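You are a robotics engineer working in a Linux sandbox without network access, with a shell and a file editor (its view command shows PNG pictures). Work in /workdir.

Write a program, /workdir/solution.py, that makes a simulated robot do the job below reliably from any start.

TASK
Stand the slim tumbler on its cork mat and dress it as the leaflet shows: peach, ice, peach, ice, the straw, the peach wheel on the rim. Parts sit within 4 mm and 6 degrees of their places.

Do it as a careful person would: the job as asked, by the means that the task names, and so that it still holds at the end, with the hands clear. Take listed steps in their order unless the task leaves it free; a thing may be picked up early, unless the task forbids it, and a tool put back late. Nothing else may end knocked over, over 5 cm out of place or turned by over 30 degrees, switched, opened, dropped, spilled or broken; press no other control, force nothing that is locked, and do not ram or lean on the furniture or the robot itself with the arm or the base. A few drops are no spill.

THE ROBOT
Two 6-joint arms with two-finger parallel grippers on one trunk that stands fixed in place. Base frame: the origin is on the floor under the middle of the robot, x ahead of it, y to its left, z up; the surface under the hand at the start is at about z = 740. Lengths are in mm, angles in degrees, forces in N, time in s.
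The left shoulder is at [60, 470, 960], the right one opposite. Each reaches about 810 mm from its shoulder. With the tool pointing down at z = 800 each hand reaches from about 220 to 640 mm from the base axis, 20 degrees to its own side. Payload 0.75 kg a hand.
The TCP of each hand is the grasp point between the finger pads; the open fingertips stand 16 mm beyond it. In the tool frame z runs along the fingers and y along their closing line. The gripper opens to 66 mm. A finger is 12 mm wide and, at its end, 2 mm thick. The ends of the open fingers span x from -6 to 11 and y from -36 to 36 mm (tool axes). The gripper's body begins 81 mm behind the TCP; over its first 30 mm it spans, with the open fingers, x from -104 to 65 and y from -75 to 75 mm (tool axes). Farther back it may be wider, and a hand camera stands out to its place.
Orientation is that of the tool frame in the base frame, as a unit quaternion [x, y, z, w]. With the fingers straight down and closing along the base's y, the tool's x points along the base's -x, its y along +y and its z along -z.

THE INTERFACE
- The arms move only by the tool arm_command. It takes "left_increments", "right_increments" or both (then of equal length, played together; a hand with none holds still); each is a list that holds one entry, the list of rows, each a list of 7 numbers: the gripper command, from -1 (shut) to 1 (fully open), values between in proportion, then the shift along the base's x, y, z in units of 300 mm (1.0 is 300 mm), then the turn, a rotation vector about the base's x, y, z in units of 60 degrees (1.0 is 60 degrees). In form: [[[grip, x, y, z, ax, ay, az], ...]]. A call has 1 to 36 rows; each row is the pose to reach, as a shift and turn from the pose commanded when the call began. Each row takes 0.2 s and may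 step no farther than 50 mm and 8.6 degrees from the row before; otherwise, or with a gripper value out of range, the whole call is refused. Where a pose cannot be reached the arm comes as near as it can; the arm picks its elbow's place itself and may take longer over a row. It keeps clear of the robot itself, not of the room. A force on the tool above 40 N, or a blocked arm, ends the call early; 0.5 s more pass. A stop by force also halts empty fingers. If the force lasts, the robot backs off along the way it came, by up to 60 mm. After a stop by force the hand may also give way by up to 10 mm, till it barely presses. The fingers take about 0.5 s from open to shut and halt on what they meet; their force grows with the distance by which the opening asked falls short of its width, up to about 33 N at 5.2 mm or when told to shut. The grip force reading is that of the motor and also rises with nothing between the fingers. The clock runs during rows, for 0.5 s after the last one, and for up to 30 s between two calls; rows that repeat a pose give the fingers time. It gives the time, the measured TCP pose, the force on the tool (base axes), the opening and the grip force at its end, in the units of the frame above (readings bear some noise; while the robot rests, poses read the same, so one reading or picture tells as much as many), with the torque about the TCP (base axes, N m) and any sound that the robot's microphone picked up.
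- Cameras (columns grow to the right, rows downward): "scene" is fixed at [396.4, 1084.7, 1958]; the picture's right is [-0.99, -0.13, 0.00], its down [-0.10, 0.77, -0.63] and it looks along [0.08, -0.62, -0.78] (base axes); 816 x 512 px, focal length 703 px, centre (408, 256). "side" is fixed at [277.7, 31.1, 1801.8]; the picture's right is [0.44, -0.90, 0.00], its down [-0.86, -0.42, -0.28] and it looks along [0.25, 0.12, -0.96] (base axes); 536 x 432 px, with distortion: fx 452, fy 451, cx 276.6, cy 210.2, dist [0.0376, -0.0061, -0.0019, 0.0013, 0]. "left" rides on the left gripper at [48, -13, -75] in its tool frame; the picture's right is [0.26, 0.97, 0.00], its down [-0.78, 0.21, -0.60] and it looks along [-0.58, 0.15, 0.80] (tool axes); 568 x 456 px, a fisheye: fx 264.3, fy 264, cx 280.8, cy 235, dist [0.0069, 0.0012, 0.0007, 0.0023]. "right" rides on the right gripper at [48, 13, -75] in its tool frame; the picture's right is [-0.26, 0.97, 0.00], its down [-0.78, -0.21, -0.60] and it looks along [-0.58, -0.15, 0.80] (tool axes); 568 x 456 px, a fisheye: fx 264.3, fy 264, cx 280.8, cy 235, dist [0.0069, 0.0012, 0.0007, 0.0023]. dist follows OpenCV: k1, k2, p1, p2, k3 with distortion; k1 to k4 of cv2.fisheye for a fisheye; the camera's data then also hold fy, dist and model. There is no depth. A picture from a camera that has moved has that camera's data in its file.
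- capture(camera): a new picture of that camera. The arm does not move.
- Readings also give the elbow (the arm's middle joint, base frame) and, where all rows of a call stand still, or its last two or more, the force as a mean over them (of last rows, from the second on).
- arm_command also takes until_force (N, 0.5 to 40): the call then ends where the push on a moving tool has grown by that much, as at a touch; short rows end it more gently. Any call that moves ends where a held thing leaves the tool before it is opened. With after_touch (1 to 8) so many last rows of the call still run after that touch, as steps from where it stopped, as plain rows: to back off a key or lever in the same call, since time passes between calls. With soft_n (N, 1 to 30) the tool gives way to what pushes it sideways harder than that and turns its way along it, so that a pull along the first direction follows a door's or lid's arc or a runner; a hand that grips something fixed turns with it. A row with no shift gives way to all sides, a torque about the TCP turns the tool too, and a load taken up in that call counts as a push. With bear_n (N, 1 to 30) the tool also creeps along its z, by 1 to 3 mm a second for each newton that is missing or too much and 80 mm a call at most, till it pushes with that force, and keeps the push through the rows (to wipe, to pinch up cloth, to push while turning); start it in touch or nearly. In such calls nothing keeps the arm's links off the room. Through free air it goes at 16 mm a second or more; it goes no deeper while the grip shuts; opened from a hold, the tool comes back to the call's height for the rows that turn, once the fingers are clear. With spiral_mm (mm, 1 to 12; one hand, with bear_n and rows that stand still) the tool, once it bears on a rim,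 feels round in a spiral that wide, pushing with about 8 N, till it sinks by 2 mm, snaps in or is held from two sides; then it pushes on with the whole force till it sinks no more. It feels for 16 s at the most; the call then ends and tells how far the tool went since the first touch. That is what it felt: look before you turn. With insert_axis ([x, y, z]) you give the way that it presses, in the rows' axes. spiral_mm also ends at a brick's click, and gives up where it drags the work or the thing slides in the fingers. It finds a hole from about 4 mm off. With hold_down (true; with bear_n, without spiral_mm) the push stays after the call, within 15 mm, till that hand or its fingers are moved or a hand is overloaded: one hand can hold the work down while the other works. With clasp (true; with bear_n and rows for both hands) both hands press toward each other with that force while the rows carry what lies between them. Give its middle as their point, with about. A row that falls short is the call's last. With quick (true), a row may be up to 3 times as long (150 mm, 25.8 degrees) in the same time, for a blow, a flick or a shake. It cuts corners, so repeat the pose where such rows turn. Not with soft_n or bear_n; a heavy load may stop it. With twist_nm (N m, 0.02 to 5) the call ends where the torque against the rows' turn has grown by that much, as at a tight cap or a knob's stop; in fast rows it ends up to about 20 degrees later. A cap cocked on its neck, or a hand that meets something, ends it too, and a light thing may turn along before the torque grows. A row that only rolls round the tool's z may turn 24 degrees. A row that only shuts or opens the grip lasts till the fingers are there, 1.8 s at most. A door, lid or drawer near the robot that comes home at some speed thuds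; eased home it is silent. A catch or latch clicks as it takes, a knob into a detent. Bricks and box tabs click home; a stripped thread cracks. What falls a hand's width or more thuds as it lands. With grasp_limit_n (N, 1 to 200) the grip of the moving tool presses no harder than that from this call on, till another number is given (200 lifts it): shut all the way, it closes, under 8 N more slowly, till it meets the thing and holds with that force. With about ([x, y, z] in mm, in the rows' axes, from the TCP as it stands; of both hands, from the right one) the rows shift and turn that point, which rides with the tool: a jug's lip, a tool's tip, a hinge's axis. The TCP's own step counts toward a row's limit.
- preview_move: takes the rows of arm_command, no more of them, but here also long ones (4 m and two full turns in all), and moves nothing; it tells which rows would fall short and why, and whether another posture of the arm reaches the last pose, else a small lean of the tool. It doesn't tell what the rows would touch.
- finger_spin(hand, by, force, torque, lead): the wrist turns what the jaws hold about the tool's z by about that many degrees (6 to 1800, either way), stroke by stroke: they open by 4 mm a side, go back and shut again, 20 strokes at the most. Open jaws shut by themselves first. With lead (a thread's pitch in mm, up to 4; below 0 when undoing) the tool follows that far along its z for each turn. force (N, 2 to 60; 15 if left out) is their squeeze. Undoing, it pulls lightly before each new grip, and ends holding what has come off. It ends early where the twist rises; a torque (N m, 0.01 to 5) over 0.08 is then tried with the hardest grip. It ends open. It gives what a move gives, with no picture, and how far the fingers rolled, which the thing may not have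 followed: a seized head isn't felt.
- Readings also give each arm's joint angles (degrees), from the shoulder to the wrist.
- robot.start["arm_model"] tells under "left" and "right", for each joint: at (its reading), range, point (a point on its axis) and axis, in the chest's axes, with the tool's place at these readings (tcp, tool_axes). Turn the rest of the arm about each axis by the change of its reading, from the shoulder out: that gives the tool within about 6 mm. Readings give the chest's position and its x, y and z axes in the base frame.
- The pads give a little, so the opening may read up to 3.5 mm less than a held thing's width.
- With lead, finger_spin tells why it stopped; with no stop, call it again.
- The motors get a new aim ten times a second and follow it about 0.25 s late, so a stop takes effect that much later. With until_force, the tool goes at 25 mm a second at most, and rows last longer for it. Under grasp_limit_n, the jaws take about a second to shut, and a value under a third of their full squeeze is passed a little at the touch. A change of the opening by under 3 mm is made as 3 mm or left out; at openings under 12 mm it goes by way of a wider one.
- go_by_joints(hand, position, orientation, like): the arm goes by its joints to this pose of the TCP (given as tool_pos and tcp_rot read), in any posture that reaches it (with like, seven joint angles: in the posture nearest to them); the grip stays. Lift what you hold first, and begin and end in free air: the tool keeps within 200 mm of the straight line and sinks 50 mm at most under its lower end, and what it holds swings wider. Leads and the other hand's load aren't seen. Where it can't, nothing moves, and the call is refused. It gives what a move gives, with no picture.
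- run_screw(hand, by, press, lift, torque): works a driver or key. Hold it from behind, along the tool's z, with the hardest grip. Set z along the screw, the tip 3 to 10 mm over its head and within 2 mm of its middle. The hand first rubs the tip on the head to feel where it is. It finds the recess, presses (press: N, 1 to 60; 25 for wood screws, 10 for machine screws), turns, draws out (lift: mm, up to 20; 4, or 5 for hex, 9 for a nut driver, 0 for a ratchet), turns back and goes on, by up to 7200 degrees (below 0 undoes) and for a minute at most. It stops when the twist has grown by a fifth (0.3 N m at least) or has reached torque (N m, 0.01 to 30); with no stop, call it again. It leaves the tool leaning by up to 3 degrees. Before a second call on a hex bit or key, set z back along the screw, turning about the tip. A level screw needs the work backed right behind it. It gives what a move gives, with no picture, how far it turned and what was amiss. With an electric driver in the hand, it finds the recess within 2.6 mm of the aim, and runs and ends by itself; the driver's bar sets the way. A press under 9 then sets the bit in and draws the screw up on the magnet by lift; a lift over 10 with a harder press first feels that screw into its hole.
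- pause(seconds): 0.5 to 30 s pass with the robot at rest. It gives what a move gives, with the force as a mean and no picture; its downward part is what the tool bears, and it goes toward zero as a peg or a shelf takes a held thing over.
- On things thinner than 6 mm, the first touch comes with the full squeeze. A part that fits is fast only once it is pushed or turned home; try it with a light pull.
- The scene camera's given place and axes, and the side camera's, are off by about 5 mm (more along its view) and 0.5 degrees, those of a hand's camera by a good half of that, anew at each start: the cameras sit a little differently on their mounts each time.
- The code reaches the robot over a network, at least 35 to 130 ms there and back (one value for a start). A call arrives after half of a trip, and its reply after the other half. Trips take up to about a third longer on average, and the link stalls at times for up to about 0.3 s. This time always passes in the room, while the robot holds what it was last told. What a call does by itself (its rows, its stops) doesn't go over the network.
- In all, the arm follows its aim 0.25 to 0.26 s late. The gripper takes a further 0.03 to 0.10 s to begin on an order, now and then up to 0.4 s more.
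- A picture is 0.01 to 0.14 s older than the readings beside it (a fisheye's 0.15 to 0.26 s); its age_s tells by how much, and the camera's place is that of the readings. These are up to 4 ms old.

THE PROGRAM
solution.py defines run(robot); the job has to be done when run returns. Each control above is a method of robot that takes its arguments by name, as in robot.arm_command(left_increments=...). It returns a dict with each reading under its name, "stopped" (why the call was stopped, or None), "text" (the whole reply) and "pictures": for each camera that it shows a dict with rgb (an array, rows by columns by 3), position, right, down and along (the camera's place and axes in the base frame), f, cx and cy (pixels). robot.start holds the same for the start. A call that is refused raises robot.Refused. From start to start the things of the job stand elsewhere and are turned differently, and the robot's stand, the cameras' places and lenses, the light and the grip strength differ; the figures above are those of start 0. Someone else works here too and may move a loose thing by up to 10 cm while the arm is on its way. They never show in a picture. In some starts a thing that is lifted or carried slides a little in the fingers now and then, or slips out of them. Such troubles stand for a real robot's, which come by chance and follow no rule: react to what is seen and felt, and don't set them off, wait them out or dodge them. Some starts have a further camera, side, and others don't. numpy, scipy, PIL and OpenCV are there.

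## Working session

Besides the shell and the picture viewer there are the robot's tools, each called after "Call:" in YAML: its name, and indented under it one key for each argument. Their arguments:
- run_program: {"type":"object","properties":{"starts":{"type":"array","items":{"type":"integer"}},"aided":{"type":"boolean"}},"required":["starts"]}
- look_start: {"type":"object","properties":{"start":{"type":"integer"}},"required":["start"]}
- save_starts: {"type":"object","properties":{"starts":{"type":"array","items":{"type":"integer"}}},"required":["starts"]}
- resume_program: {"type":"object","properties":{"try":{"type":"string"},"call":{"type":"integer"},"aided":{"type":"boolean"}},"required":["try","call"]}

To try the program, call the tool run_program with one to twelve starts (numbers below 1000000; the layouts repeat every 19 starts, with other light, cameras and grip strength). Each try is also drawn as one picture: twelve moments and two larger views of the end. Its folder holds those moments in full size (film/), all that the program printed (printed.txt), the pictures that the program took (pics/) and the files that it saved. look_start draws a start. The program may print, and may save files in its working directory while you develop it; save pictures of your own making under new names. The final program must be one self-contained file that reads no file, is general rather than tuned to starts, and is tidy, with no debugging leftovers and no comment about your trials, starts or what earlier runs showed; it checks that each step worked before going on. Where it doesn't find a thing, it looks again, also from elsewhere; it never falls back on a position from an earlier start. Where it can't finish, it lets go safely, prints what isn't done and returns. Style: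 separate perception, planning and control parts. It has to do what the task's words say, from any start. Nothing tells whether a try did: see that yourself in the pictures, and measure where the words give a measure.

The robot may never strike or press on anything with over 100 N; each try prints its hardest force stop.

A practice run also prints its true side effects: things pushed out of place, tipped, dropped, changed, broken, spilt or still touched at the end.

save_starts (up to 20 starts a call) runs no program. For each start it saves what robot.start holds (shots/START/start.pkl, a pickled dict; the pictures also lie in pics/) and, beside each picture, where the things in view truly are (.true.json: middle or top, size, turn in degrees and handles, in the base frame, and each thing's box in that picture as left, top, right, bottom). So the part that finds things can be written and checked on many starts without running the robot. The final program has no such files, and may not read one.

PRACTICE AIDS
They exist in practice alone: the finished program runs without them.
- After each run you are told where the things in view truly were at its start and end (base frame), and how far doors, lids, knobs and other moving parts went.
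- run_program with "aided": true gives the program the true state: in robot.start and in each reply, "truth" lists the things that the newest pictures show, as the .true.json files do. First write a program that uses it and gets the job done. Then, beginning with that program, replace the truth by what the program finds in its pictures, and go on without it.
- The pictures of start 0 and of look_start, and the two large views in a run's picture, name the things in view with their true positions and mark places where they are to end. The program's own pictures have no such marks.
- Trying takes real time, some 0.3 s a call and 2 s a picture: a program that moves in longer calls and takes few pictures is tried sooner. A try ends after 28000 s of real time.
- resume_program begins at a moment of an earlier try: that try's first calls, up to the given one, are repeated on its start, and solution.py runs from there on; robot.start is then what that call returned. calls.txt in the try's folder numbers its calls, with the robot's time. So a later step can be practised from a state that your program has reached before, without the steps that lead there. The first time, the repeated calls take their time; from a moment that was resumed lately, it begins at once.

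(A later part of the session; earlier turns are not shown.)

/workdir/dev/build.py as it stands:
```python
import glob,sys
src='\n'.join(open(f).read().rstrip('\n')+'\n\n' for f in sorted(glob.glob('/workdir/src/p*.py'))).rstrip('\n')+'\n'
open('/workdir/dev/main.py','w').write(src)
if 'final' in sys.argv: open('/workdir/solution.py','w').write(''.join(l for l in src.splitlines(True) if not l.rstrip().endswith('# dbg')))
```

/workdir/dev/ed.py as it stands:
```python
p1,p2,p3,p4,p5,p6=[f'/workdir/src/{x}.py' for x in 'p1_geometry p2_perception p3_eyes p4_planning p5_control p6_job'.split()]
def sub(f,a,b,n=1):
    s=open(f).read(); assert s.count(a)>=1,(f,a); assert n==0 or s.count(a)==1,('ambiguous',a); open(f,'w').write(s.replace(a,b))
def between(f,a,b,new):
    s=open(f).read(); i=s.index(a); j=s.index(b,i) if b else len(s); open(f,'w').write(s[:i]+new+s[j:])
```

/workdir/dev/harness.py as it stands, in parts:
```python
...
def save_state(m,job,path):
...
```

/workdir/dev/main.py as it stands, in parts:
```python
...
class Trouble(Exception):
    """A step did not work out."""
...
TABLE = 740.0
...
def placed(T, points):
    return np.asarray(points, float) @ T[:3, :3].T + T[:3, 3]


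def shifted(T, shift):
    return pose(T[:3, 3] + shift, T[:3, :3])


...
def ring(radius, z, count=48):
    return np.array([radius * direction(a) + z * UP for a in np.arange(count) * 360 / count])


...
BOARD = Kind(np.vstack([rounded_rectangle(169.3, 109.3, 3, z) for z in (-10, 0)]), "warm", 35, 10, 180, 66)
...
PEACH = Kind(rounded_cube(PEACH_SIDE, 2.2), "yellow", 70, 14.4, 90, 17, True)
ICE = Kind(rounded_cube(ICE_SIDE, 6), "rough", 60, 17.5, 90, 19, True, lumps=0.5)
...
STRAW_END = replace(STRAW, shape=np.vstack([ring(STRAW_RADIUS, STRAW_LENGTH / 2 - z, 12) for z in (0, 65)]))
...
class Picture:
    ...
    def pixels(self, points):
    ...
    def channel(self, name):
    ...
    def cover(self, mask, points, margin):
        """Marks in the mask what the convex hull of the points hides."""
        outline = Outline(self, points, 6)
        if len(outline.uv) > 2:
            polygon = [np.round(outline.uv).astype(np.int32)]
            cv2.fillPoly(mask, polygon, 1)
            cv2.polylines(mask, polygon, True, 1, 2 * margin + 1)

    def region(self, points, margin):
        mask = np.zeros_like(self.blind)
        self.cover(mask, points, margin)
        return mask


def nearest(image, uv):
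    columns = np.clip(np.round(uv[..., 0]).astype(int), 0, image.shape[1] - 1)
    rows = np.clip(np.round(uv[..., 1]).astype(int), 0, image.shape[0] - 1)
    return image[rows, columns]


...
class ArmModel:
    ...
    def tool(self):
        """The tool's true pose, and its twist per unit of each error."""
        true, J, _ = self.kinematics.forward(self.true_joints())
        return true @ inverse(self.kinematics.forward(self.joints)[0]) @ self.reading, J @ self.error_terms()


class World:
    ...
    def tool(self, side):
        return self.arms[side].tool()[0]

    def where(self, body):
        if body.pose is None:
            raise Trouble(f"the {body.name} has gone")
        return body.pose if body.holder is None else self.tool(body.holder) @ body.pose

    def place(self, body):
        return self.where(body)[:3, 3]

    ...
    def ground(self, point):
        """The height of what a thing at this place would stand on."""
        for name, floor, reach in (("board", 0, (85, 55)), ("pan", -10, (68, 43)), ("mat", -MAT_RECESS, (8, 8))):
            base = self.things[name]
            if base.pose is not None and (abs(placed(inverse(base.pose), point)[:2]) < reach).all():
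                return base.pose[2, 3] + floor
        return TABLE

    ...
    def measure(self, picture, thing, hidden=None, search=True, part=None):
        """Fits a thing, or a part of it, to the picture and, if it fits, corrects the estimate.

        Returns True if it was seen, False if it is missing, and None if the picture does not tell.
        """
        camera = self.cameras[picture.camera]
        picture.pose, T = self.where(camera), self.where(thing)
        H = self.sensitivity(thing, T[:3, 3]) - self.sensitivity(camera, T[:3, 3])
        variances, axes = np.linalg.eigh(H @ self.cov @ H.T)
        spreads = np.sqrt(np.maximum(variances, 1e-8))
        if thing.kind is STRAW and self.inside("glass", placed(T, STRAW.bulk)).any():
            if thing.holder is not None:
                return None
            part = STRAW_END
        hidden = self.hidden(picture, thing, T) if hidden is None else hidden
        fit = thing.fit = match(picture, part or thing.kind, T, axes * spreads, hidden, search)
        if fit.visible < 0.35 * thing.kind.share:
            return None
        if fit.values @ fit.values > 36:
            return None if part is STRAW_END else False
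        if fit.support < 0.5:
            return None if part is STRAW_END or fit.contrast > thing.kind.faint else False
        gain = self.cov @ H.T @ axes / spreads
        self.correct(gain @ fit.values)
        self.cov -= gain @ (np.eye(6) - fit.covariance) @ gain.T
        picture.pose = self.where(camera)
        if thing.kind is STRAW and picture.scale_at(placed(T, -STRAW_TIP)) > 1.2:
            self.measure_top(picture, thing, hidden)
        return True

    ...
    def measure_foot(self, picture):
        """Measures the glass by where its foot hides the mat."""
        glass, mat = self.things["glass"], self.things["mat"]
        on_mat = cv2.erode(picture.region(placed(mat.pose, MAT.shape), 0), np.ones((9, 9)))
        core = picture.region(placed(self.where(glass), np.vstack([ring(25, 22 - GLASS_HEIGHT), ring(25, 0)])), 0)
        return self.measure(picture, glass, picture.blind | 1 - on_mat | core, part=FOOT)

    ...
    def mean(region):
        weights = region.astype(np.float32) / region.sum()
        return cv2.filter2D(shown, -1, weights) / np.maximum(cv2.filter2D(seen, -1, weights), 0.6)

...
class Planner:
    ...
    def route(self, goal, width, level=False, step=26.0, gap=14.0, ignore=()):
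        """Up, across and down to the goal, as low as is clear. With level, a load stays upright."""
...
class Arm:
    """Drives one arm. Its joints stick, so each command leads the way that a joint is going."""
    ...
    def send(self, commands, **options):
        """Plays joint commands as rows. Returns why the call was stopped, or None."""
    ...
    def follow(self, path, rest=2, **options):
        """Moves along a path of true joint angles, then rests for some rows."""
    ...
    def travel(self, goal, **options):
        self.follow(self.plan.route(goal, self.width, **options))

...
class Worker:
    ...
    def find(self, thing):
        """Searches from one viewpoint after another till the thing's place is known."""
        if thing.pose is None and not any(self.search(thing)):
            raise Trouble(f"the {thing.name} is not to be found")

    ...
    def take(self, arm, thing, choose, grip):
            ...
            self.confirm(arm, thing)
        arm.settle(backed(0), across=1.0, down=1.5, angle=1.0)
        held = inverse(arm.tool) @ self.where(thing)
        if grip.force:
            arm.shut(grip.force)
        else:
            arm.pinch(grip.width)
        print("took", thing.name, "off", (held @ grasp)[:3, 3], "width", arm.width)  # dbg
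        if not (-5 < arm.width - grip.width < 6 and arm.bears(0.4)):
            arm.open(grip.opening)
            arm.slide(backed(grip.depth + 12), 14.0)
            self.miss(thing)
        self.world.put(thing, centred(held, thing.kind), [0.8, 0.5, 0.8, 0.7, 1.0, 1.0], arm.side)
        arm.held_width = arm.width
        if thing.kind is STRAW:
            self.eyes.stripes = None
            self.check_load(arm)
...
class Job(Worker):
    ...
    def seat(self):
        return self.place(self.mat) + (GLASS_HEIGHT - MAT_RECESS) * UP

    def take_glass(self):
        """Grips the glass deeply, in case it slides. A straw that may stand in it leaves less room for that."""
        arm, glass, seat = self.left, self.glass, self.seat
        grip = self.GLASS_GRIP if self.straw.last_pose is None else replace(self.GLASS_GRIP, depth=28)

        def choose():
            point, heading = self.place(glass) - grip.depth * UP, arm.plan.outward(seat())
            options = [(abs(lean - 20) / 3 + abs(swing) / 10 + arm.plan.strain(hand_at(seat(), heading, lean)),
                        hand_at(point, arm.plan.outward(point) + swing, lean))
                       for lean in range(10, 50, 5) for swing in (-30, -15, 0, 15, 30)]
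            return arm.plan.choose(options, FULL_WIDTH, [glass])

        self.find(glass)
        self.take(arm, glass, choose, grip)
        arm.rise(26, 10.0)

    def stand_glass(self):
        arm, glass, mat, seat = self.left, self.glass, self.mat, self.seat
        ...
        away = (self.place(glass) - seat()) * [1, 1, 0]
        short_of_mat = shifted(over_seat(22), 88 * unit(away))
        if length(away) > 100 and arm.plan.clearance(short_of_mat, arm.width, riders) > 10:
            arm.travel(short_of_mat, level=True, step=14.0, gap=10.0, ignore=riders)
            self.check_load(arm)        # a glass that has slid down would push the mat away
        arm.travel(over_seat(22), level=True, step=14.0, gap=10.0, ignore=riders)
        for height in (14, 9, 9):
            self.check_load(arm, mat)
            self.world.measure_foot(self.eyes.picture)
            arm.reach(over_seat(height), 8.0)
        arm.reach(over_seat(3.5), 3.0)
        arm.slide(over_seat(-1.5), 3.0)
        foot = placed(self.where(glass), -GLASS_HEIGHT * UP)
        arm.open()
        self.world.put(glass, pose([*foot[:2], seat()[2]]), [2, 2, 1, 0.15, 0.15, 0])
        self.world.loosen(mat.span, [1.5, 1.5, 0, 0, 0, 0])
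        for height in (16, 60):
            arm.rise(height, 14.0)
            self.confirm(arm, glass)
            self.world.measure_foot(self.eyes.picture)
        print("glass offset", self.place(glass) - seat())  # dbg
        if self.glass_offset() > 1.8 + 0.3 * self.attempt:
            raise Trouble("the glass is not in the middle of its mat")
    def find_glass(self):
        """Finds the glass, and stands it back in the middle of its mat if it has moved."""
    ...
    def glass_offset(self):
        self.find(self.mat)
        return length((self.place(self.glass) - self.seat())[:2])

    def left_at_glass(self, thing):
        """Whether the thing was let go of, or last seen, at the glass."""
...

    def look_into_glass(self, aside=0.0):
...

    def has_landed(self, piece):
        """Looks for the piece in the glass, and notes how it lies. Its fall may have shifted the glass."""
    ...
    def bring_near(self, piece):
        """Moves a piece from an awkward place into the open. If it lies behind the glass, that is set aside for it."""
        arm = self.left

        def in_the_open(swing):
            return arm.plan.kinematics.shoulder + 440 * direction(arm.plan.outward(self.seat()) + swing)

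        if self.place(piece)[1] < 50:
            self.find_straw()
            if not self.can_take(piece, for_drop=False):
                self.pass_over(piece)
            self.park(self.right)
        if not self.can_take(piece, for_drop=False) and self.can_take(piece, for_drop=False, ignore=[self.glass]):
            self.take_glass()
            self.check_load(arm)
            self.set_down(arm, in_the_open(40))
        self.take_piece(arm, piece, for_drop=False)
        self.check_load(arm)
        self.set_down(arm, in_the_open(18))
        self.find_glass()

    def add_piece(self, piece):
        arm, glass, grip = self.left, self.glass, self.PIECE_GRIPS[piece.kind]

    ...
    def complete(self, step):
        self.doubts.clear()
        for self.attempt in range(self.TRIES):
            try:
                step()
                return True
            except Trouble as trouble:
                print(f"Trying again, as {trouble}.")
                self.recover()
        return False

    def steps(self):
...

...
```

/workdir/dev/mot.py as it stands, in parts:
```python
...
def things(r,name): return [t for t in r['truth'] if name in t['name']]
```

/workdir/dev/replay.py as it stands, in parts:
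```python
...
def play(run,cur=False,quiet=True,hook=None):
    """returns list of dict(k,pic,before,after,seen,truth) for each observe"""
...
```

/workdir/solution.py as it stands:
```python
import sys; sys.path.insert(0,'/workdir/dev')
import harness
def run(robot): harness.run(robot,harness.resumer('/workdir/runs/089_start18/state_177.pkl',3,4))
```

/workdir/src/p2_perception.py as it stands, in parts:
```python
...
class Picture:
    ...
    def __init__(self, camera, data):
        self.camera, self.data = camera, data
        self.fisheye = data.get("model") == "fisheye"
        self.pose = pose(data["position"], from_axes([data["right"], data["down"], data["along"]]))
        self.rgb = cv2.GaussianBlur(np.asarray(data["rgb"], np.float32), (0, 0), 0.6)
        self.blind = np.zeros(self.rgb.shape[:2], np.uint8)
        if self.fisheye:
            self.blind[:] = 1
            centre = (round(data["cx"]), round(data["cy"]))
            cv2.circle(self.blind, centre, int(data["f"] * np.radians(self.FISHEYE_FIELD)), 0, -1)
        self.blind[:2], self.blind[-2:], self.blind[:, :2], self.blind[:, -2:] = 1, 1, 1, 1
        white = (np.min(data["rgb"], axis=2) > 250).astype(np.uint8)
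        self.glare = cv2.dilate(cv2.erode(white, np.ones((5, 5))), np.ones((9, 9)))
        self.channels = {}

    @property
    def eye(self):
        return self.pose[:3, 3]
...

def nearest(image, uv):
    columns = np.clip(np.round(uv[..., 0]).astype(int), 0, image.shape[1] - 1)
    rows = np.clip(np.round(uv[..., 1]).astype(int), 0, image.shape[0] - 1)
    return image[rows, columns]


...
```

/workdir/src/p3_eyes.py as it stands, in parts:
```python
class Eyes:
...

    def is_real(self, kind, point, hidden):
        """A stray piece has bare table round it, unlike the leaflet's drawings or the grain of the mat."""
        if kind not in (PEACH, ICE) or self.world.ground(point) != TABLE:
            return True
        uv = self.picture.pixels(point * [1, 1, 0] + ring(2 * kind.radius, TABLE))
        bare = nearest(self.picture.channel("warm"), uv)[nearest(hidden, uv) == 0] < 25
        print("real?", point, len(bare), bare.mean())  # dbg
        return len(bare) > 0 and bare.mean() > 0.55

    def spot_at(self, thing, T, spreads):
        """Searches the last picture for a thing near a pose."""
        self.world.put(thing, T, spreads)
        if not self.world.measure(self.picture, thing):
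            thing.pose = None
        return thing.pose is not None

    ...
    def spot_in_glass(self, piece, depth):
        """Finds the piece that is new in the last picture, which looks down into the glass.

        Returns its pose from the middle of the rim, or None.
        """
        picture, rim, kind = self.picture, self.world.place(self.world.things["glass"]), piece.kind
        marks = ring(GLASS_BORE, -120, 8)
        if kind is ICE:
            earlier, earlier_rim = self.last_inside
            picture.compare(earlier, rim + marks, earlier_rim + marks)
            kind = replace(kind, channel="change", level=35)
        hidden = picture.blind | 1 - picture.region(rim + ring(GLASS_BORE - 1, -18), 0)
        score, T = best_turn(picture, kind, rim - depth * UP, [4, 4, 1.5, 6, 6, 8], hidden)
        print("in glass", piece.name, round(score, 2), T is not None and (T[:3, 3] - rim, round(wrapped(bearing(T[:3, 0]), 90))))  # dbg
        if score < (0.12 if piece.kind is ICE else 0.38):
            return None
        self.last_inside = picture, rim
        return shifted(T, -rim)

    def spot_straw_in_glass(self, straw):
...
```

View /workdir/tmp/a.png

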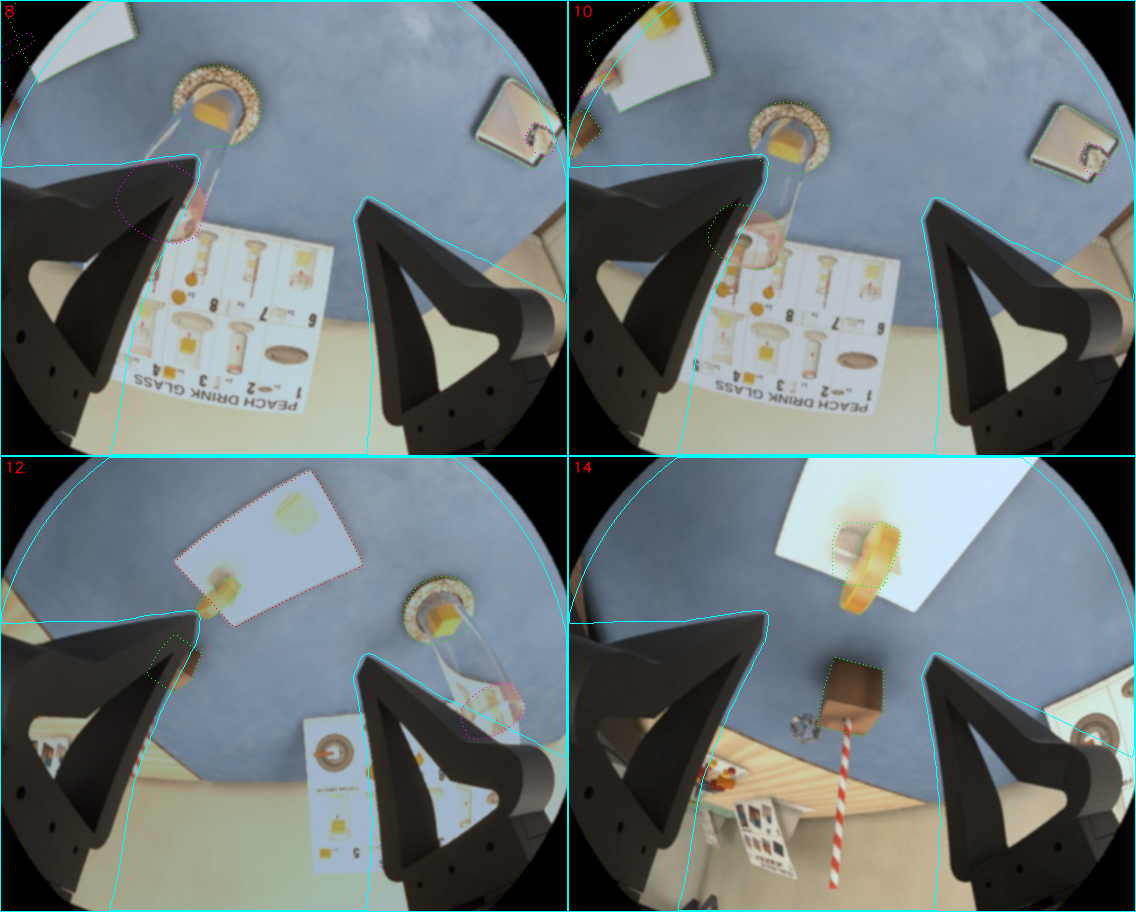

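```bash
cd /workdir; cat > dev/e94.py <<'EOF'
import sys; sys.path.insert(0,'dev')
from ed import *
sub(p2,'''            return None if part is STRAW_END or fit.contrast > thing.kind.faint else False
''','''            washed_out = picture.glare_on(placed(T, thing.kind.shape)) > 0.4
            return None if part is STRAW_END or washed_out or fit.contrast > thing.kind.faint else False
''')
sub(p2,'''        self.cover(mask, points, margin)
        return mask

''','''        self.cover(mask, points, margin)
        return mask

    def glare_on(self, points):
        """The part of a shape that is burnt out to white."""
        region = self.region(points, 0) > self.blind
        return self.glare[region].sum() / max(region.sum(), 1)

''')
between(p3,'    def is_real(self, kind, point, hidden):','    def spot_at(','''    def is_real(self, kind, point, hidden):
        """A stray piece has bare table round it, unlike the leaflet's drawings or the grain of the mat."""
        if kind not in (PEACH, ICE) or self.world.ground(point) != TABLE:
            return True
        uv = self.picture.pixels(point * [1, 1, 0] + ring(2 * kind.radius, TABLE))
        seen = nearest(hidden, uv) == 0
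        bare = seen & (nearest(self.picture.channel("warm"), uv) < 25) & (nearest(self.picture.glare, uv) == 0)
        print("real?", point, seen.mean(), bare.mean())  # dbg
        return bare.mean() > max(0.4, 0.6 * seen.mean())

''')
sub(p3,'''        self.last_inside = picture, rim
        return shifted(T, -rim)
''','''        self.note_inside()
        return shifted(T, -rim)

    def note_inside(self):
        """Keeps the last picture, which looks down into the glass, to tell new ice by."""
        self.last_inside = self.picture, self.world.place(self.world.things["glass"])
''')
sub(p6,"-5 < arm.width - grip.width < 6","-5 < arm.width - grip.width < 3")
sub(p6,'''            self.world.measure_foot(self.eyes.picture)
        print("glass offset", self.place(glass) - seat())  # dbg
        if self.glass_offset() > 1.8 + 0.3 * self.attempt:
''','''            self.world.measure_foot(self.eyes.picture)
        if self.filled and not riders:
            self.look_into_glass()
            self.eyes.note_inside()
        print("glass offset", self.place(glass) - seat())  # dbg
        if self.glass_offset() > 1.8 + 0.3 * self.attempt:
''')
sub(p6,'''        self.find_glass()
        if piece.pose is None and self.left_at_glass(piece) and self.has_landed(piece):
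            return
''','''        self.find(glass)
        if glass.holder is None and piece.pose is None and self.left_at_glass(piece) and self.has_landed(piece):
            return
        self.find_glass()
''')
EOF
python dev/e94.py && python dev/build.py && python - <<'EOF'
import sys; sys.path.insert(0,'/workdir/dev')
from replay import *
import importlib.util
m,S,log=play('90/18')
for s in S[:8]:
    b=s['before'].things['board']; p=s['pic']
    if b.pose is None: continue
    p.pose=s['after'].where(s['after'].cameras[p.camera])
    r=p.region(m.placed(b.pose,m.BOARD.shape),0)>p.blind
    print(s['k'],s['seen'].get('board'),r.sum(),p.glare[r].mean() if r.any() else None, np.median(np.asarray(p.data['rgb'])[r],axis=0) if r.any() else '')
EOF
```

```text
2 None 0 None 
4 None 0 None 
6 None 0 None 
8 True 3186 0.0 [252. 235. 218.]
10 True 6870 0.0 [235. 219. 202.]
12 False 15906 0.667169621526468 [255. 255. 253.]
```

```bash
cd /workdir; cat > dev/e95.py <<'EOF'
import sys; sys.path.insert(0,'dev')
from ed import *
sub(p2,'''            washed_out = picture.glare_on(placed(T, thing.kind.shape)) > 0.4
''','''            washed_out = thing.kind.channel == "warm" and picture.clipped_part(placed(T, thing.kind.shape)) > 0.4
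''')
between(p2,'    def glare_on(self, points):','\n\ndef nearest(','''    def clipped_part(self, points):
        """The part of a shape that is too bright to show how warm its colour is."""
        region = self.region(points, 0) > self.blind
        return self.clipped[region].sum() / max(region.sum(), 1)
''')
sub(p2,'''        self.channels = {}

    @property
    def eye''','''        self.clipped = np.asarray(data["rgb"])[..., 0] > 250
        self.channels = {}

    @property
    def eye''')
sub(p3,"(nearest(self.picture.glare, uv) == 0)","~nearest(self.picture.clipped, uv)")
EOF
python dev/e95.py && python dev/build.py && grep -n "def clipped_part" -A9 src/p2_perception.py
```

```text
202:    def clipped_part(self, points):
203-        """The part of a shape that is too bright to show how warm its colour is."""
204-        region = self.region(points, 0) > self.blind
205-        return self.clipped[region].sum() / max(region.sum(), 1)
206-
207-
208-def nearest(image, uv):
209-    columns = np.clip(np.round(uv[..., 0]).astype(int), 0, image.shape[1] - 1)
210-    rows = np.clip(np.round(uv[..., 1]).astype(int), 0, image.shape[0] - 1)
211-    return image[rows, columns]
```

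Call:
resume_program:
  try: "089_start18"
  call: 177
  aided: true

```text
start 18: the program ran to its end; ended at 455 s after 117 calls; force stops 0; side effects: none; picture: runs/091_start18/film.png
truly, at the start (base frame, mm): rimmed cork mat middle [580.0, 237.0, 745.0], turned -85.0 degrees; slim sugared tumbler middle [715.0, 357.0, 820.0], turned -101.0 degrees; peach piece middle [406.0, 132.0, 764.0], turned -76.0 degrees; ice block middle [571.0, 639.0, 760.0], turned -93.0 degrees; peach piece middle [458.0, 89.0, 764.0], turned -96.0 degrees; ice block middle [559.0, 580.0, 760.0], turned -107.0 degrees; peach wheel middle [435.0, 28.0, 786.0], turned -88.0 degrees; striped straw middle [494.0, -111.0, 841.0], turned -79.0 degrees; garnish board middle [434.0, 78.0, 761.0], turned -88.0 degrees; wooden straw stand middle [491.0, -110.0, 765.0], turned -79.0 degrees; steel ice pan middle [567.0, 610.0, 746.0], turned -101.0 degrees
truly, at the end (base frame, mm): rimmed cork mat middle [581.0, 237.0, 745.0], turned -85.0 degrees; slim sugared tumbler middle [581.0, 237.0, 825.0], turned -117.0 degrees; peach piece middle [406.0, 132.0, 764.0], turned -76.0 degrees; ice block middle [571.0, 639.0, 760.0], turned -93.0 degrees; peach piece middle [583.0, 236.0, 773.0], turned -25.0 degrees; ice block middle [587.0, 238.0, 803.0], turned 111.0 degrees; peach wheel middle [435.0, 28.0, 786.0], turned -88.0 degrees; striped straw middle [494.0, -111.0, 841.0], turned -79.0 degrees; peach cube middle [349.0, -548.0, 753.0], turned -105.0 degrees; cocktail cherry middle [396.0, -561.0, 753.0], turned -78.0 degrees; steel ice pan middle [567.0, 610.0, 746.0], turned -101.0 degrees; wooden straw stand middle [491.0, -110.0, 765.0], turned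 -79.0 degrees; square fruit dish middle [366.0, -579.0, 746.0], turned -105.0 degrees; peach cube middle [384.0, -609.0, 753.0], turned -87.0 degrees
calls 117 pics 34 cpu 16
```

```bash
cd /workdir; grep -H -E "left the tool|slipped out" runs/*/printed.txt | grep -v STOP | cut -c1-170 | sed 's/Trying again, as//; s/; the commanded.*//' | tail -50
```

```text
runs/021_start4/printed.txt:[341]  the left arm was stopped: stopped in row 4 (left hand): the held thing left the tool
runs/022_start2/printed.txt:[183]  the left arm was stopped: stopped in row 3 (left hand): the held thing left the tool
runs/022_start2/printed.txt:[204]  the left arm was stopped: stopped in row 4 (left hand): the held thing left the tool
runs/022_start2/printed.txt:[223]  the left arm was stopped: stopped in row 4 (left hand): the held thing left the tool
runs/022_start2/printed.txt:[241]  the left arm was stopped: stopped in row 3 (left hand): the held thing left the tool
runs/022_start2/printed.txt:[263]  the left arm was stopped: stopped in row 3 (left hand): the held thing left the tool
runs/022_start4/printed.txt:[200]  the left arm was stopped: stopped in row 4 (left hand): the held thing left the tool
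runs/022_start4/printed.txt:[219]  the left arm was stopped: stopped in row 4 (left hand): the held thing left the tool
runs/022_start4/printed.txt:[246]  the left arm was stopped: stopped in row 4 (left hand): the held thing left the tool
runs/022_start4/printed.txt:[264]  the left arm was stopped: stopped in row 3 (left hand): the held thing left the tool
runs/022_start4/printed.txt:[288]  the left arm was stopped: stopped in row 3 (left hand): the held thing left the tool
runs/028_start0/printed.txt:[258]  the straw has slipped out of the fingers.
runs/028_start0/printed.txt:[301]  the straw has slipped out of the fingers.
runs/028_start4/printed.txt:[23]  the left arm was stopped: stopped in row 5 (left hand): the held thing left the tool
runs/028_start4/printed.txt:[280]  the straw has slipped out of the fingers.
runs/028_start4/printed.txt:[427]  the wheel has slipped out of the fingers.
runs/028_start4/printed.txt:[448]  the wheel has slipped out of the fingers.
runs/059_start20/printed.txt:[509]  the straw has slipped out of the fingers.
runs/061_start20/printed.txt:[381]  the left arm was stopped: stopped in row 1 (left hand): the held thing left the tool
runs/061_start20/printed.txt:[562]  the wheel has slipped out of the fingers.
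runs/061_start32/printed.txt:[332]  the left arm was stopped: stopped in row 2 (left hand): the held thing left the tool
runs/065_start36/printed.txt:[440]  the straw has slipped out of the fingers.
runs/071_start57/printed.txt: the left arm was stopped: stopped in row 24 (left hand): the held thing left the tool
runs/072_start57/printed.txt:[101]  the left arm was stopped: stopped in row 8 (left hand): the held thing left the tool
runs/077_start3/printed.txt:[120]  the left arm was stopped: stopped in row 7 (left hand): the held thing left the tool
runs/081_start68/printed.txt: the left arm was stopped: stopped in row 14 (left hand): the held thing left the tool
runs/081_start68/printed.txt: the left arm was stopped: stopped in row 13 (left hand): the held thing left the tool
runs/084_start75/printed.txt: the left arm was stopped: stopped in row 29 (left hand): the held thing left the tool
runs/085_start75/printed.txt:[33]  the left arm was stopped: stopped in row 5 (left hand): the held thing left the tool
runs/090_start18/printed.txt:[64]  the left arm was stopped: stopped in row 4 (left hand): the held thing left the tool
```

```bash
cd /workdir; cat > dev/x_drop.py <<'EOF'
"""lets pieces fall during their carry, to try the recovery"""
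import harness, numpy as np, sys
def stage(names,last=4):
    def entry(r):
        import main as m
        rng=np.random.default_rng(int(abs(r.start['left_tool_pos'][0])*10+abs(r.start['right_tool_pos'][1])*1000))
        job=m.Job(r); steps=job.steps; todo=set(names); travel=m.Arm.travel
        def dropping(arm,goal,**kw):
            load=job.world.load(arm.side)
            if load is None or load.name not in todo or sys._getframe(1).f_code.co_name not in('add_piece','add_wheel','sink_straw'): return travel(arm,goal,**kw)
            todo.discard(load.name); path=arm.plan.route(goal,arm.width,**kw)
            k=int(len(path)*rng.uniform(.35,1.)); k=max(k,4); arm.follow(path[:k-3],rest=0)
            arm.opening=50.; arm.follow(path[k-3:k],rest=0); arm.opening=0.; arm.send([arm.command]*4)
            m.print('Try dropped',load.name,arm.tool[:3,3]); raise m.Trouble('staged')
        m.Arm.travel=dropping
        orig=m.Job.complete
        def complete(j,step):
            ok=orig(j,step); s=j.__dict__.pop('steps'); harness.save_state(m,j,f'state_{len(r.log)}.pkl'); j.steps=s; return ok
        m.Job.complete=complete
        try: job.steps=lambda:steps()[:last]; job.run()
        finally: m.Arm.travel=travel; m.Job.complete=orig
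    return entry
EOF
cat > solution.py <<'EOF'
import sys; sys.path.insert(0,'/workdir/dev')
import harness, x_drop
def run(robot): harness.run(robot,x_drop.stage(['peach 1','ice 1','peach 2','ice 2'],6))
EOF
```

```text
(no output)
```

Call:
run_program:
  starts: [1,4,6,12,14,27]
  aided: true

```text
start 1: the program ran to its end; ended at 468 s after 368 calls; force stops 0; side effects: none; picture: runs/092_start1/film.png
truly, at the start (base frame, mm): rimmed cork mat middle [581.0, 267.0, 745.0], turned -120.0 degrees; slim sugared tumbler middle [449.0, 379.0, 820.0], turned -112.0 degrees; peach piece middle [429.0, 144.0, 764.0], turned -115.0 degrees; ice block middle [605.0, 595.0, 760.0], turned -78.0 degrees; peach piece middle [442.0, 78.0, 764.0], turned -135.0 degrees; ice block middle [609.0, 535.0, 760.0], turned -92.0 degrees; peach wheel middle [387.0, 45.0, 786.0], turned -127.0 degrees; striped straw middle [571.0, -100.0, 841.0], turned -68.0 degrees; garnish board middle [416.0, 85.0, 761.0], turned -127.0 degrees; wooden straw stand middle [568.0, -100.0, 765.0], turned -68.0 degrees; steel ice pan middle [610.0, 567.0, 746.0], turned -86.0 degrees
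truly, at the end (base frame, mm): rimmed cork mat middle [581.0, 267.0, 745.0], turned -121.0 degrees; slim sugared tumbler middle [580.0, 267.0, 825.0], turned -119.0 degrees; peach piece middle [583.0, 274.0, 831.0], turned -110.0 degrees; ice block middle [573.0, 267.0, 862.0], turned 155.0 degrees; peach piece middle [582.0, 272.0, 773.0], turned 66.0 degrees; ice block middle [576.0, 261.0, 803.0], turned 60.0 degrees; peach wheel middle [386.0, 45.0, 786.0], turned -127.0 degrees; striped straw middle [571.0, -100.0, 841.0], turned -68.0 degrees; peach cube middle [349.0, -549.0, 753.0], turned -105.0 degrees; cocktail cherry middle [396.0, -561.0, 753.0], turned -78.0 degrees; steel ice pan middle [609.0, 566.0, 746.0], turned -86.0 degrees; square fruit dish middle [366.0, -579.0, 746.0], turned -105.0 degrees; peach cube middle [383.0, -609.0, 753.0], turned -87.0 degrees; wooden straw stand middle [568.0, -100.0, 765.0], turned -68.0 degrees
[36] Trying again, as the glass is not in the middle of its mat.
[104] Try dropped peach 1 [516.6 161.9 969.4]
[104] Trying again, as staged.
[185] Try dropped ice 1 [617.3 490.8 973.8]
[185] Trying again, as staged.
[252] Try dropped peach 2 [549.4 239.  971.7]
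[252] Trying again, as staged.
[321] Try dropped ice 2 [613.7 574.2 971. ]
[321] Trying again, as staged.
calls 368 pics 99 cpu 30

start 4: the program ran to its end; ended at 455 s after 367 calls; force stops 0; side effects: none; picture: runs/092_start4/film.png
truly, at the start (base frame, mm): rimmed cork mat middle [574.0, 240.0, 745.0], turned -114.0 degrees; slim sugared tumbler middle [684.0, 384.0, 820.0], turned -123.0 degrees; peach piece middle [458.0, 144.0, 764.0], turned -99.0 degrees; ice block middle [592.0, 536.0, 760.0], turned -95.0 degrees; peach piece middle [489.0, 84.0, 764.0], turned -119.0 degrees; ice block middle [578.0, 479.0, 760.0], turned -109.0 degrees; peach wheel middle [444.0, 37.0, 786.0], turned -111.0 degrees; striped straw middle [574.0, -179.0, 841.0], turned -74.0 degrees; garnish board middle [462.0, 84.0, 761.0], turned -111.0 degrees; wooden straw stand middle [571.0, -178.0, 765.0], turned -74.0 degrees; steel ice pan middle [587.0, 508.0, 746.0], turned -103.0 degrees
truly, at the end (base frame, mm): rimmed cork mat middle [574.0, 240.0, 745.0], turned -114.0 degrees; slim sugared tumbler middle [573.0, 240.0, 825.0], turned -140.0 degrees; peach piece middle [569.0, 245.0, 833.0], turned -122.0 degrees; ice block middle [574.0, 245.0, 863.0], turned -38.0 degrees; peach piece middle [577.0, 238.0, 773.0], turned -153.0 degrees; ice block middle [576.0, 236.0, 803.0], turned -98.0 degrees; peach wheel middle [444.0, 37.0, 786.0], turned -111.0 degrees; striped straw middle [574.0, -179.0, 841.0], turned -74.0 degrees; steel ice pan middle [589.0, 504.0, 746.0], turned -103.0 degrees; peach cube middle [349.0, -548.0, 753.0], turned -105.0 degrees; cocktail cherry middle [396.0, -561.0, 753.0], turned -78.0 degrees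; wooden straw stand middle [571.0, -178.0, 765.0], turned -74.0 degrees; square fruit dish middle [366.0, -579.0, 746.0], turned -105.0 degrees; peach cube middle [384.0, -609.0, 753.0], turned -87.0 degrees
[38] Trying again, as the glass is not in the middle of its mat.
[103] Try dropped peach 1 [544.  169.9 970.5]
[103] Trying again, as staged.
[170] Try dropped ice 1 [575.5 249.  967. ]
[170] Trying again, as staged.
[240] Try dropped peach 2 [491.6 165.5 971.7]
[240] Trying again, as staged.
[308] Try dropped ice 2 [599.7 362.7 969.9]
[308] Trying again, as staged.
calls 367 pics 98 cpu 27

start 6: the program ran to its end; ended at 375 s after 267 calls; force stops 0; side effects: none; picture: runs/092_start6/film.png
truly, at the start (base frame, mm): rimmed cork mat middle [566.0, 216.0, 745.0], turned -112.0 degrees; slim sugared tumbler middle [550.0, 397.0, 820.0], turned -82.0 degrees; peach piece middle [459.0, 159.0, 764.0], turned -124.0 degrees; ice block middle [576.0, 610.0, 760.0], turned -63.0 degrees; peach piece middle [461.0, 92.0, 764.0], turned -144.0 degrees; ice block middle [594.0, 554.0, 760.0], turned -77.0 degrees; peach wheel middle [401.0, 68.0, 786.0], turned -136.0 degrees; striped straw middle [375.0, -70.0, 841.0], turned -136.0 degrees; wooden straw stand middle [375.0, -67.0, 765.0], turned -136.0 degrees; garnish board middle [437.0, 103.0, 761.0], turned -136.0 degrees; steel ice pan middle [586.0, 584.0, 746.0], turned -71.0 degrees
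truly, at the end (base frame, mm): rimmed cork mat middle [566.0, 216.0, 745.0], turned -112.0 degrees; slim sugared tumbler middle [567.0, 215.0, 825.0], turned -100.0 degrees; peach piece middle [569.0, 209.0, 773.0], turned 48.0 degrees; ice block middle [565.0, 728.0, 755.0], turned 38.0 degrees; peach piece middle [562.0, 217.0, 831.0], turned -167.0 degrees; ice block middle [573.0, 216.0, 804.0], turned 169.0 degrees; peach wheel middle [401.0, 68.0, 786.0], turned -136.0 degrees; striped straw middle [375.0, -70.0, 841.0], turned -136.0 degrees; peach cube middle [349.0, -549.0, 753.0], turned -105.0 degrees; cocktail cherry middle [396.0, -561.0, 753.0], turned -78.0 degrees; steel ice pan middle [586.0, 584.0, 746.0], turned -71.0 degrees; square fruit dish middle [366.0, -579.0, 746.0], turned -105.0 degrees; peach cube middle [383.0, -609.0, 753.0], turned -87.0 degrees; wooden straw stand middle [375.0, -67.0, 765.0], turned -136.0 degrees
[72] Try dropped peach 1 [460.3 157.6 974.9]
[72] Trying again, as staged.
[136] Try dropped ice 1 [607.8 487.5 968.7]
[136] Trying again, as staged.
[193] Try dropped peach 2 [541.2 171.4 972.8]
[193] Trying again, as staged.
[263] Trying again, as no pose is in reach and clear.
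[263] Trying again, as no pose is in reach and clear.
[263] Trying again, as no pose is in reach and clear.
[263] Trying again, as no pose is in reach and clear.
[263] Trying again, as no pose is in reach and clear.
[263] Trying again, as no pose is in reach and clear.
[263] Trying again, as no pose is in reach and clear.
[263] Trying again, as no pose is in reach and clear.
[263] Not done: ice 2
calls 267 pics 79 cpu 30

start 12: the program ran to its end; ended at 463 s after 375 calls; force stops 0; side effects: none; picture: runs/092_start12/film.png
truly, at the start (base frame, mm): rimmed cork mat middle [584.0, 279.0, 745.0], turned -128.0 degrees; slim sugared tumbler middle [686.0, 398.0, 820.0], turned -130.0 degrees; peach piece middle [391.0, 105.0, 764.0], turned -99.0 degrees; ice block middle [719.0, 579.0, 760.0], turned -120.0 degrees; peach piece middle [422.0, 45.0, 764.0], turned -119.0 degrees; ice block middle [682.0, 533.0, 760.0], turned -134.0 degrees; peach wheel middle [378.0, -2.0, 786.0], turned -111.0 degrees; striped straw middle [597.0, -68.0, 841.0], turned -66.0 degrees; garnish board middle [395.0, 44.0, 761.0], turned -111.0 degrees; wooden straw stand middle [594.0, -67.0, 765.0], turned -66.0 degrees; steel ice pan middle [703.0, 555.0, 746.0], turned -128.0 degrees
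truly, at the end (base frame, mm): rimmed cork mat middle [584.0, 279.0, 745.0], turned -128.0 degrees; slim sugared tumbler middle [584.0, 280.0, 825.0], turned -143.0 degrees; peach piece middle [591.0, 280.0, 834.0], turned -112.0 degrees; ice block middle [579.0, 281.0, 803.0], turned 2.0 degrees; peach piece middle [580.0, 274.0, 773.0], turned -122.0 degrees; ice block middle [577.0, 279.0, 864.0], turned -18.0 degrees; peach wheel middle [378.0, -2.0, 786.0], turned -111.0 degrees; striped straw middle [597.0, -68.0, 841.0], turned -66.0 degrees; peach cube middle [349.0, -548.0, 753.0], turned -105.0 degrees; cocktail cherry middle [396.0, -561.0, 753.0], turned -78.0 degrees; square fruit dish middle [366.0, -579.0, 746.0], turned -105.0 degrees; peach cube middle [384.0, -609.0, 753.0], turned -87.0 degrees; steel ice pan middle [703.0, 555.0, 746.0], turned -128.0 degrees; wooden straw stand middle [594.0, -67.0, 765.0], turned -66.0 degrees
[48] Trying again, as the glass is not in the middle of its mat.
[108] Try dropped peach 1 [496.3 109.9 971.4]
[108] Trying again, as staged.
[167] Try dropped ice 1 [662.9 371.  970.7]
[167] Trying again, as staged.
[242] Try dropped peach 2 [454.9 140.7 971.8]
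[242] Trying again, as staged.
[314] Try dropped ice 2 [610.5 310.2 972.4]
[314] Trying again, as staged.
calls 375 pics 100 cpu 28

start 14: the program ran to its end; ended at 435 s after 330 calls; force stops 0; side effects: none; picture: runs/092_start14/film.png
truly, at the start (base frame, mm): rimmed cork mat middle [592.0, 264.0, 745.0], turned -87.0 degrees; slim sugared tumbler middle [541.0, 417.0, 820.0], turned -96.0 degrees; peach piece middle [425.0, 105.0, 764.0], turned -127.0 degrees; ice block middle [592.0, 606.0, 760.0], turned -116.0 degrees; peach piece middle [425.0, 38.0, 764.0], turned -147.0 degrees; ice block middle [559.0, 556.0, 760.0], turned -130.0 degrees; peach wheel middle [363.0, 17.0, 786.0], turned -139.0 degrees; striped straw middle [525.0, -192.0, 841.0], turned -84.0 degrees; garnish board middle [401.0, 50.0, 761.0], turned -139.0 degrees; wooden straw stand middle [523.0, -190.0, 765.0], turned -84.0 degrees
truly, at the end (base frame, mm): rimmed cork mat middle [592.0, 264.0, 745.0], turned -87.0 degrees; slim sugared tumbler middle [592.0, 264.0, 825.0], turned -111.0 degrees; peach piece middle [591.0, 257.0, 830.0], turned -99.0 degrees; ice block middle [599.0, 267.0, 802.0], turned -141.0 degrees; peach piece middle [586.0, 267.0, 773.0], turned 69.0 degrees; ice block middle [591.0, 256.0, 860.0], turned 72.0 degrees; peach wheel middle [363.0, 17.0, 786.0], turned -139.0 degrees; striped straw middle [525.0, -192.0, 841.0], turned -84.0 degrees; wooden straw stand middle [523.0, -190.0, 765.0], turned -84.0 degrees; peach cube middle [349.0, -549.0, 753.0], turned -105.0 degrees; cocktail cherry middle [396.0, -561.0, 753.0], turned -78.0 degrees; steel ice pan middle [578.0, 581.0, 746.0], turned -124.0 degrees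; square fruit dish middle [366.0, -579.0, 746.0], turned -105.0 degrees; peach cube middle [383.0, -609.0, 753.0], turned -87.0 degrees
[68] Try dropped peach 1 [529.9 160.8 970. ]
[68] Trying again, as staged.
[137] Try dropped ice 1 [619.2 463.6 968.1]
[137] Trying again, as staged.
[210] Try dropped peach 2 [504.  155.4 975. ]
[210] Trying again, as staged.
[276] Try dropped ice 2 [599.6 414.9 970.9]
[276] Trying again, as staged.
calls 330 pics 92 cpu 26

start 27: the program ran to its end; ended at 366 s after 257 calls; force stops 0; side effects: none; picture: runs/092_start27/film.png
truly, at the start (base frame, mm): rimmed cork mat middle [598.0, 261.0, 745.0], turned -119.0 degrees; slim sugared tumbler middle [560.0, 422.0, 820.0], turned -118.0 degrees; peach piece middle [488.0, 103.0, 764.0], turned -122.0 degrees; ice block middle [691.0, 567.0, 760.0], turned -117.0 degrees; peach piece middle [492.0, 36.0, 764.0], turned -142.0 degrees; ice block middle [657.0, 519.0, 760.0], turned -131.0 degrees; peach wheel middle [432.0, 10.0, 786.0], turned -134.0 degrees; striped straw middle [484.0, -99.0, 841.0], turned -116.0 degrees; wooden straw stand middle [482.0, -97.0, 765.0], turned -115.0 degrees; garnish board middle [467.0, 46.0, 761.0], turned -134.0 degrees
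truly, at the end (base frame, mm): rimmed cork mat middle [598.0, 261.0, 745.0], turned -119.0 degrees; slim sugared tumbler middle [600.0, 260.0, 825.0], turned -134.0 degrees; peach piece middle [557.0, 206.0, 754.0], turned -33.0 degrees; ice block middle [594.0, 260.0, 803.0], turned 150.0 degrees; peach piece middle [596.0, 260.0, 773.0], turned -58.0 degrees; ice block middle [606.0, 262.0, 833.0], turned 10.0 degrees; peach wheel middle [432.0, 10.0, 786.0], turned -134.0 degrees; striped straw middle [484.0, -99.0, 841.0], turned -116.0 degrees; peach cube middle [349.0, -548.0, 753.0], turned -105.0 degrees; cocktail cherry middle [396.0, -561.0, 753.0], turned -78.0 degrees; wooden straw stand middle [482.0, -97.0, 765.0], turned -115.0 degrees; square fruit dish middle [366.0, -579.0, 746.0], turned -105.0 degrees; peach cube middle [384.0, -609.0, 753.0], turned -87.0 degrees; steel ice pan middle [676.0, 543.0, 746.0], turned -125.0 degrees
[63] Try dropped peach 1 [503.9  81.9 972. ]
[63] Trying again, as staged.
[136] Try dropped ice 1 [683.3 522.6 969.4]
[136] Trying again, as staged.
[189] Try dropped peach 2 [582.9 237.5 972. ]
[189] Trying again, as staged.
[214] Try dropped ice 2 [652.  478.  967.4]
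[214] Trying again, as staged.
calls 257 pics 73 cpu 24
```

```bash
cd /workdir; grep -H "glass offset" runs/092*/dbg.txt runs/08[5-9]*/dbg.txt | cut -c6-100; echo; sed -n '/193/,$p' runs/092_start6/dbg.txt | head -20; echo; grep -E "in glass|real" runs/092_start27/dbg.txt; ls runs/092_start27 runs/092_start6 | grep state
```

```text
092_start1/dbg.txt:[36] glass offset [1.4 1.6 0.2]
092_start1/dbg.txt:[79] glass offset [ 1.6 -0.4  0.3]
092_start12/dbg.txt:[48] glass offset [ 1.9  1.2 -0.2]
092_start12/dbg.txt:[86] glass offset [ 1.5  1.3 -0.2]
092_start14/dbg.txt:[45] glass offset [ 1.3 -1.  -0.8]
092_start27/dbg.txt:[41] glass offset [ 1.3 -0.8 -0.3]
092_start4/dbg.txt:[38] glass offset [ 1.8  0.2 -0.3]
092_start4/dbg.txt:[80] glass offset [ 1.  -0.2 -0.3]
092_start6/dbg.txt:[49] glass offset [ 1.2 -0.7 -0.3]
085_start75/dbg.txt:[77] glass offset [-1.4 -1.  -0.5]
086_start75/dbg.txt:[46] glass offset [-0.8 -1.1 -0.9]
087_start18/dbg.txt:[41] glass offset [ 1.3 -0.2  0.3]
088_start18/dbg.txt:[36] glass offset [ 1.  -2.3 -0.1]
088_start18/dbg.txt:[69] glass offset [ 1.2 -1.2 -0.3]
089_start18/dbg.txt:[44] glass offset [ 3.6 -1.7 -0.3]
089_start18/dbg.txt:[82] glass offset [ 1.4 -0.1 -0.4]

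[193] Try dropped peach 2 [541.2 171.4 972.8]
[193] Trying again, as staged.
[197] in glass peach 2 0.23 (array([ -1.9,  -2.8, -70.9]), 9)
[199] real? [545.5 143.3 764.1] 1.0 0.3333333333333333
[201] real? [536.1 139.5 764.1] 1.0 0.4375
[201] real? [537.  139.5 764. ] 1.0 0.4375
[203] real? [545.7 147.6 764. ] 1.0 0.3125
[205] real? [556.9 141.2 754.4] 1.0 0.5416666666666666
[205] real? [557.2 141.3 754.3] 1.0 0.5625
[205] real? [557.1 141.4 754.4] 1.0 0.5625
[207] real? [556.3 140.8 754.4] 0.7291666666666666 0.3333333333333333
[207] real? [556.1 141.1 754.4] 0.7291666666666666 0.3333333333333333
[209] real? [556.4 140.8 754.4] 1.0 0.4583333333333333
[209] real? [556.6 140.8 754.4] 1.0 0.4583333333333333
[209] real? [556.8 140.8 754.3] 1.0 0.5
[213] real? [557.5 141.3 754.4] 1.0 0.6875
[226] took peach 2 off [-0.5 -1.  -0.6] width 27.7
[253] in glass peach 2 0.64 (array([ -4.9,   3.2, -70.7]), -27)
[263] real? [813.9 356.9 757.6] 0.5625 0.4583333333333333
[263] Trying again, as no pose is in reach and clear.

[113] in glass peach 1 0.66 (array([  -2.7,   -0. , -131.3]), 32)
[169] in glass ice 1 0.67 (array([  -3.9,   -0.5, -101. ]), -11)
[193] in glass peach 2 0.4 (array([ -2.9,  -1.5, -70.6]), -12)
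[253] in glass ice 2 0.14 (array([  1.5,   3.5, -39.1]), 2)
state_113.pkl
state_169.pkl
state_193.pkl
state_253.pkl
state_3.pkl
state_41.pkl
state_113.pkl
state_173.pkl
state_253.pkl
state_263.pkl
state_3.pkl
state_49.pkl
```

```bash
cd /workdir; for n in 1 2; do echo peach $n; grep -h "in glass peach $n" runs/0[5-9]*/dbg.txt | awk '{print $6}' | sort -n | tr '\n' ' '; echo; done; echo; grep -H "in glass" runs/092*/dbg.txt | awk '{print $1,$4,$5,$6}' | cut -c15- | tr '\n' ';'; echo; grep -h -m1 "glass offset" runs/0[67]*/dbg.txt runs/08[0-3]*/dbg.txt | tr -d '[]' | awk '{x+=$4;y+=$5;n++; if ($4*$4+$5*$5>1.8*1.8) k++} END {print n,x/n,y/n,k}'; ls runs/092_start27/pics | grep png | sed -n '45,60p' | tr '\n' ' '
```

```text
peach 1
0.43 0.5 0.51 0.53 0.55 0.56 0.56 0.57 0.57 0.58 0.58 0.58 0.59 0.6 0.6 0.6 0.6 0.6 0.6 0.6 0.61 0.61 0.61 0.61 0.62 0.62 0.62 0.62 0.62 0.63 0.63 0.64 0.64 0.64 0.64 0.65 0.65 0.66 0.66 0.66 0.66 0.66 0.66 0.66 0.66 0.66 0.66 0.67 0.67 0.67 0.67 0.67 0.67 0.67 0.67 0.68 0.68 0.68 0.68 0.68 0.69 0.69 0.69 0.7 0.7 0.7 0.71 0.71 0.71 0.71 0.71 0.72 0.72 0.72 0.73 0.73 0.75 
peach 2
0.18 0.23 0.4 0.45 0.51 0.52 0.53 0.54 0.54 0.54 0.54 0.55 0.56 0.56 0.56 0.56 0.57 0.58 0.58 0.58 0.59 0.59 0.6 0.6 0.6 0.61 0.61 0.61 0.61 0.61 0.62 0.62 0.63 0.63 0.63 0.63 0.64 0.64 0.64 0.64 0.65 0.65 0.66 0.66 0.66 0.66 0.68 0.68 0.68 0.68 0.69 0.69 0.69 0.69 0.7 0.7 0.7 0.7 0.7 0.7 0.7 0.7 0.71 0.71 0.72 0.72 0.73 0.73 0.74 0.78 0.79 

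1/dbg.txt:[163] peach 1 0.67;1/dbg.txt:[232] ice 1 0.46;1/dbg.txt:[256] peach 2 0.18;1/dbg.txt:[302] peach 2 0.69;1/dbg.txt:[364] ice 2 0.46;12/dbg.txt:[149] peach 1 0.69;12/dbg.txt:[223] ice 1 0.3;12/dbg.txt:[285] peach 2 0.7;12/dbg.txt:[318] ice 2 0.08;12/dbg.txt:[371] ice 2 0.48;14/dbg.txt:[117] peach 1 0.6;14/dbg.txt:[190] ice 1 0.34;14/dbg.txt:[256] peach 2 0.52;14/dbg.txt:[326] ice 2 0.41;27/dbg.txt:[113] peach 1 0.66;27/dbg.txt:[169] ice 1 0.67;27/dbg.txt:[193] peach 2 0.4;27/dbg.txt:[253] ice 2 0.14;4/dbg.txt:[148] peach 1 0.57;4/dbg.txt:[174] ice 1 0.0;4/dbg.txt:[221] ice 1 0.59;4/dbg.txt:[285] peach 2 0.61;4/dbg.txt:[363] ice 2 0.33;6/dbg.txt:[113] peach 1 0.53;6/dbg.txt:[173] ice 1 0.56;6/dbg.txt:[197] peach 2 0.23;6/dbg.txt:[253] peach 2 0.64;
60 0.26 0.11 18
175_left.png 177_left.png 183_left.png 185_left.png 189_left.png 192_left.png 194_left.png 199_left.png 202_left.png 204_left.png 210_left.png 213_left.png 218_left.png 222_left.png 226_left.png 228_left.png 
```

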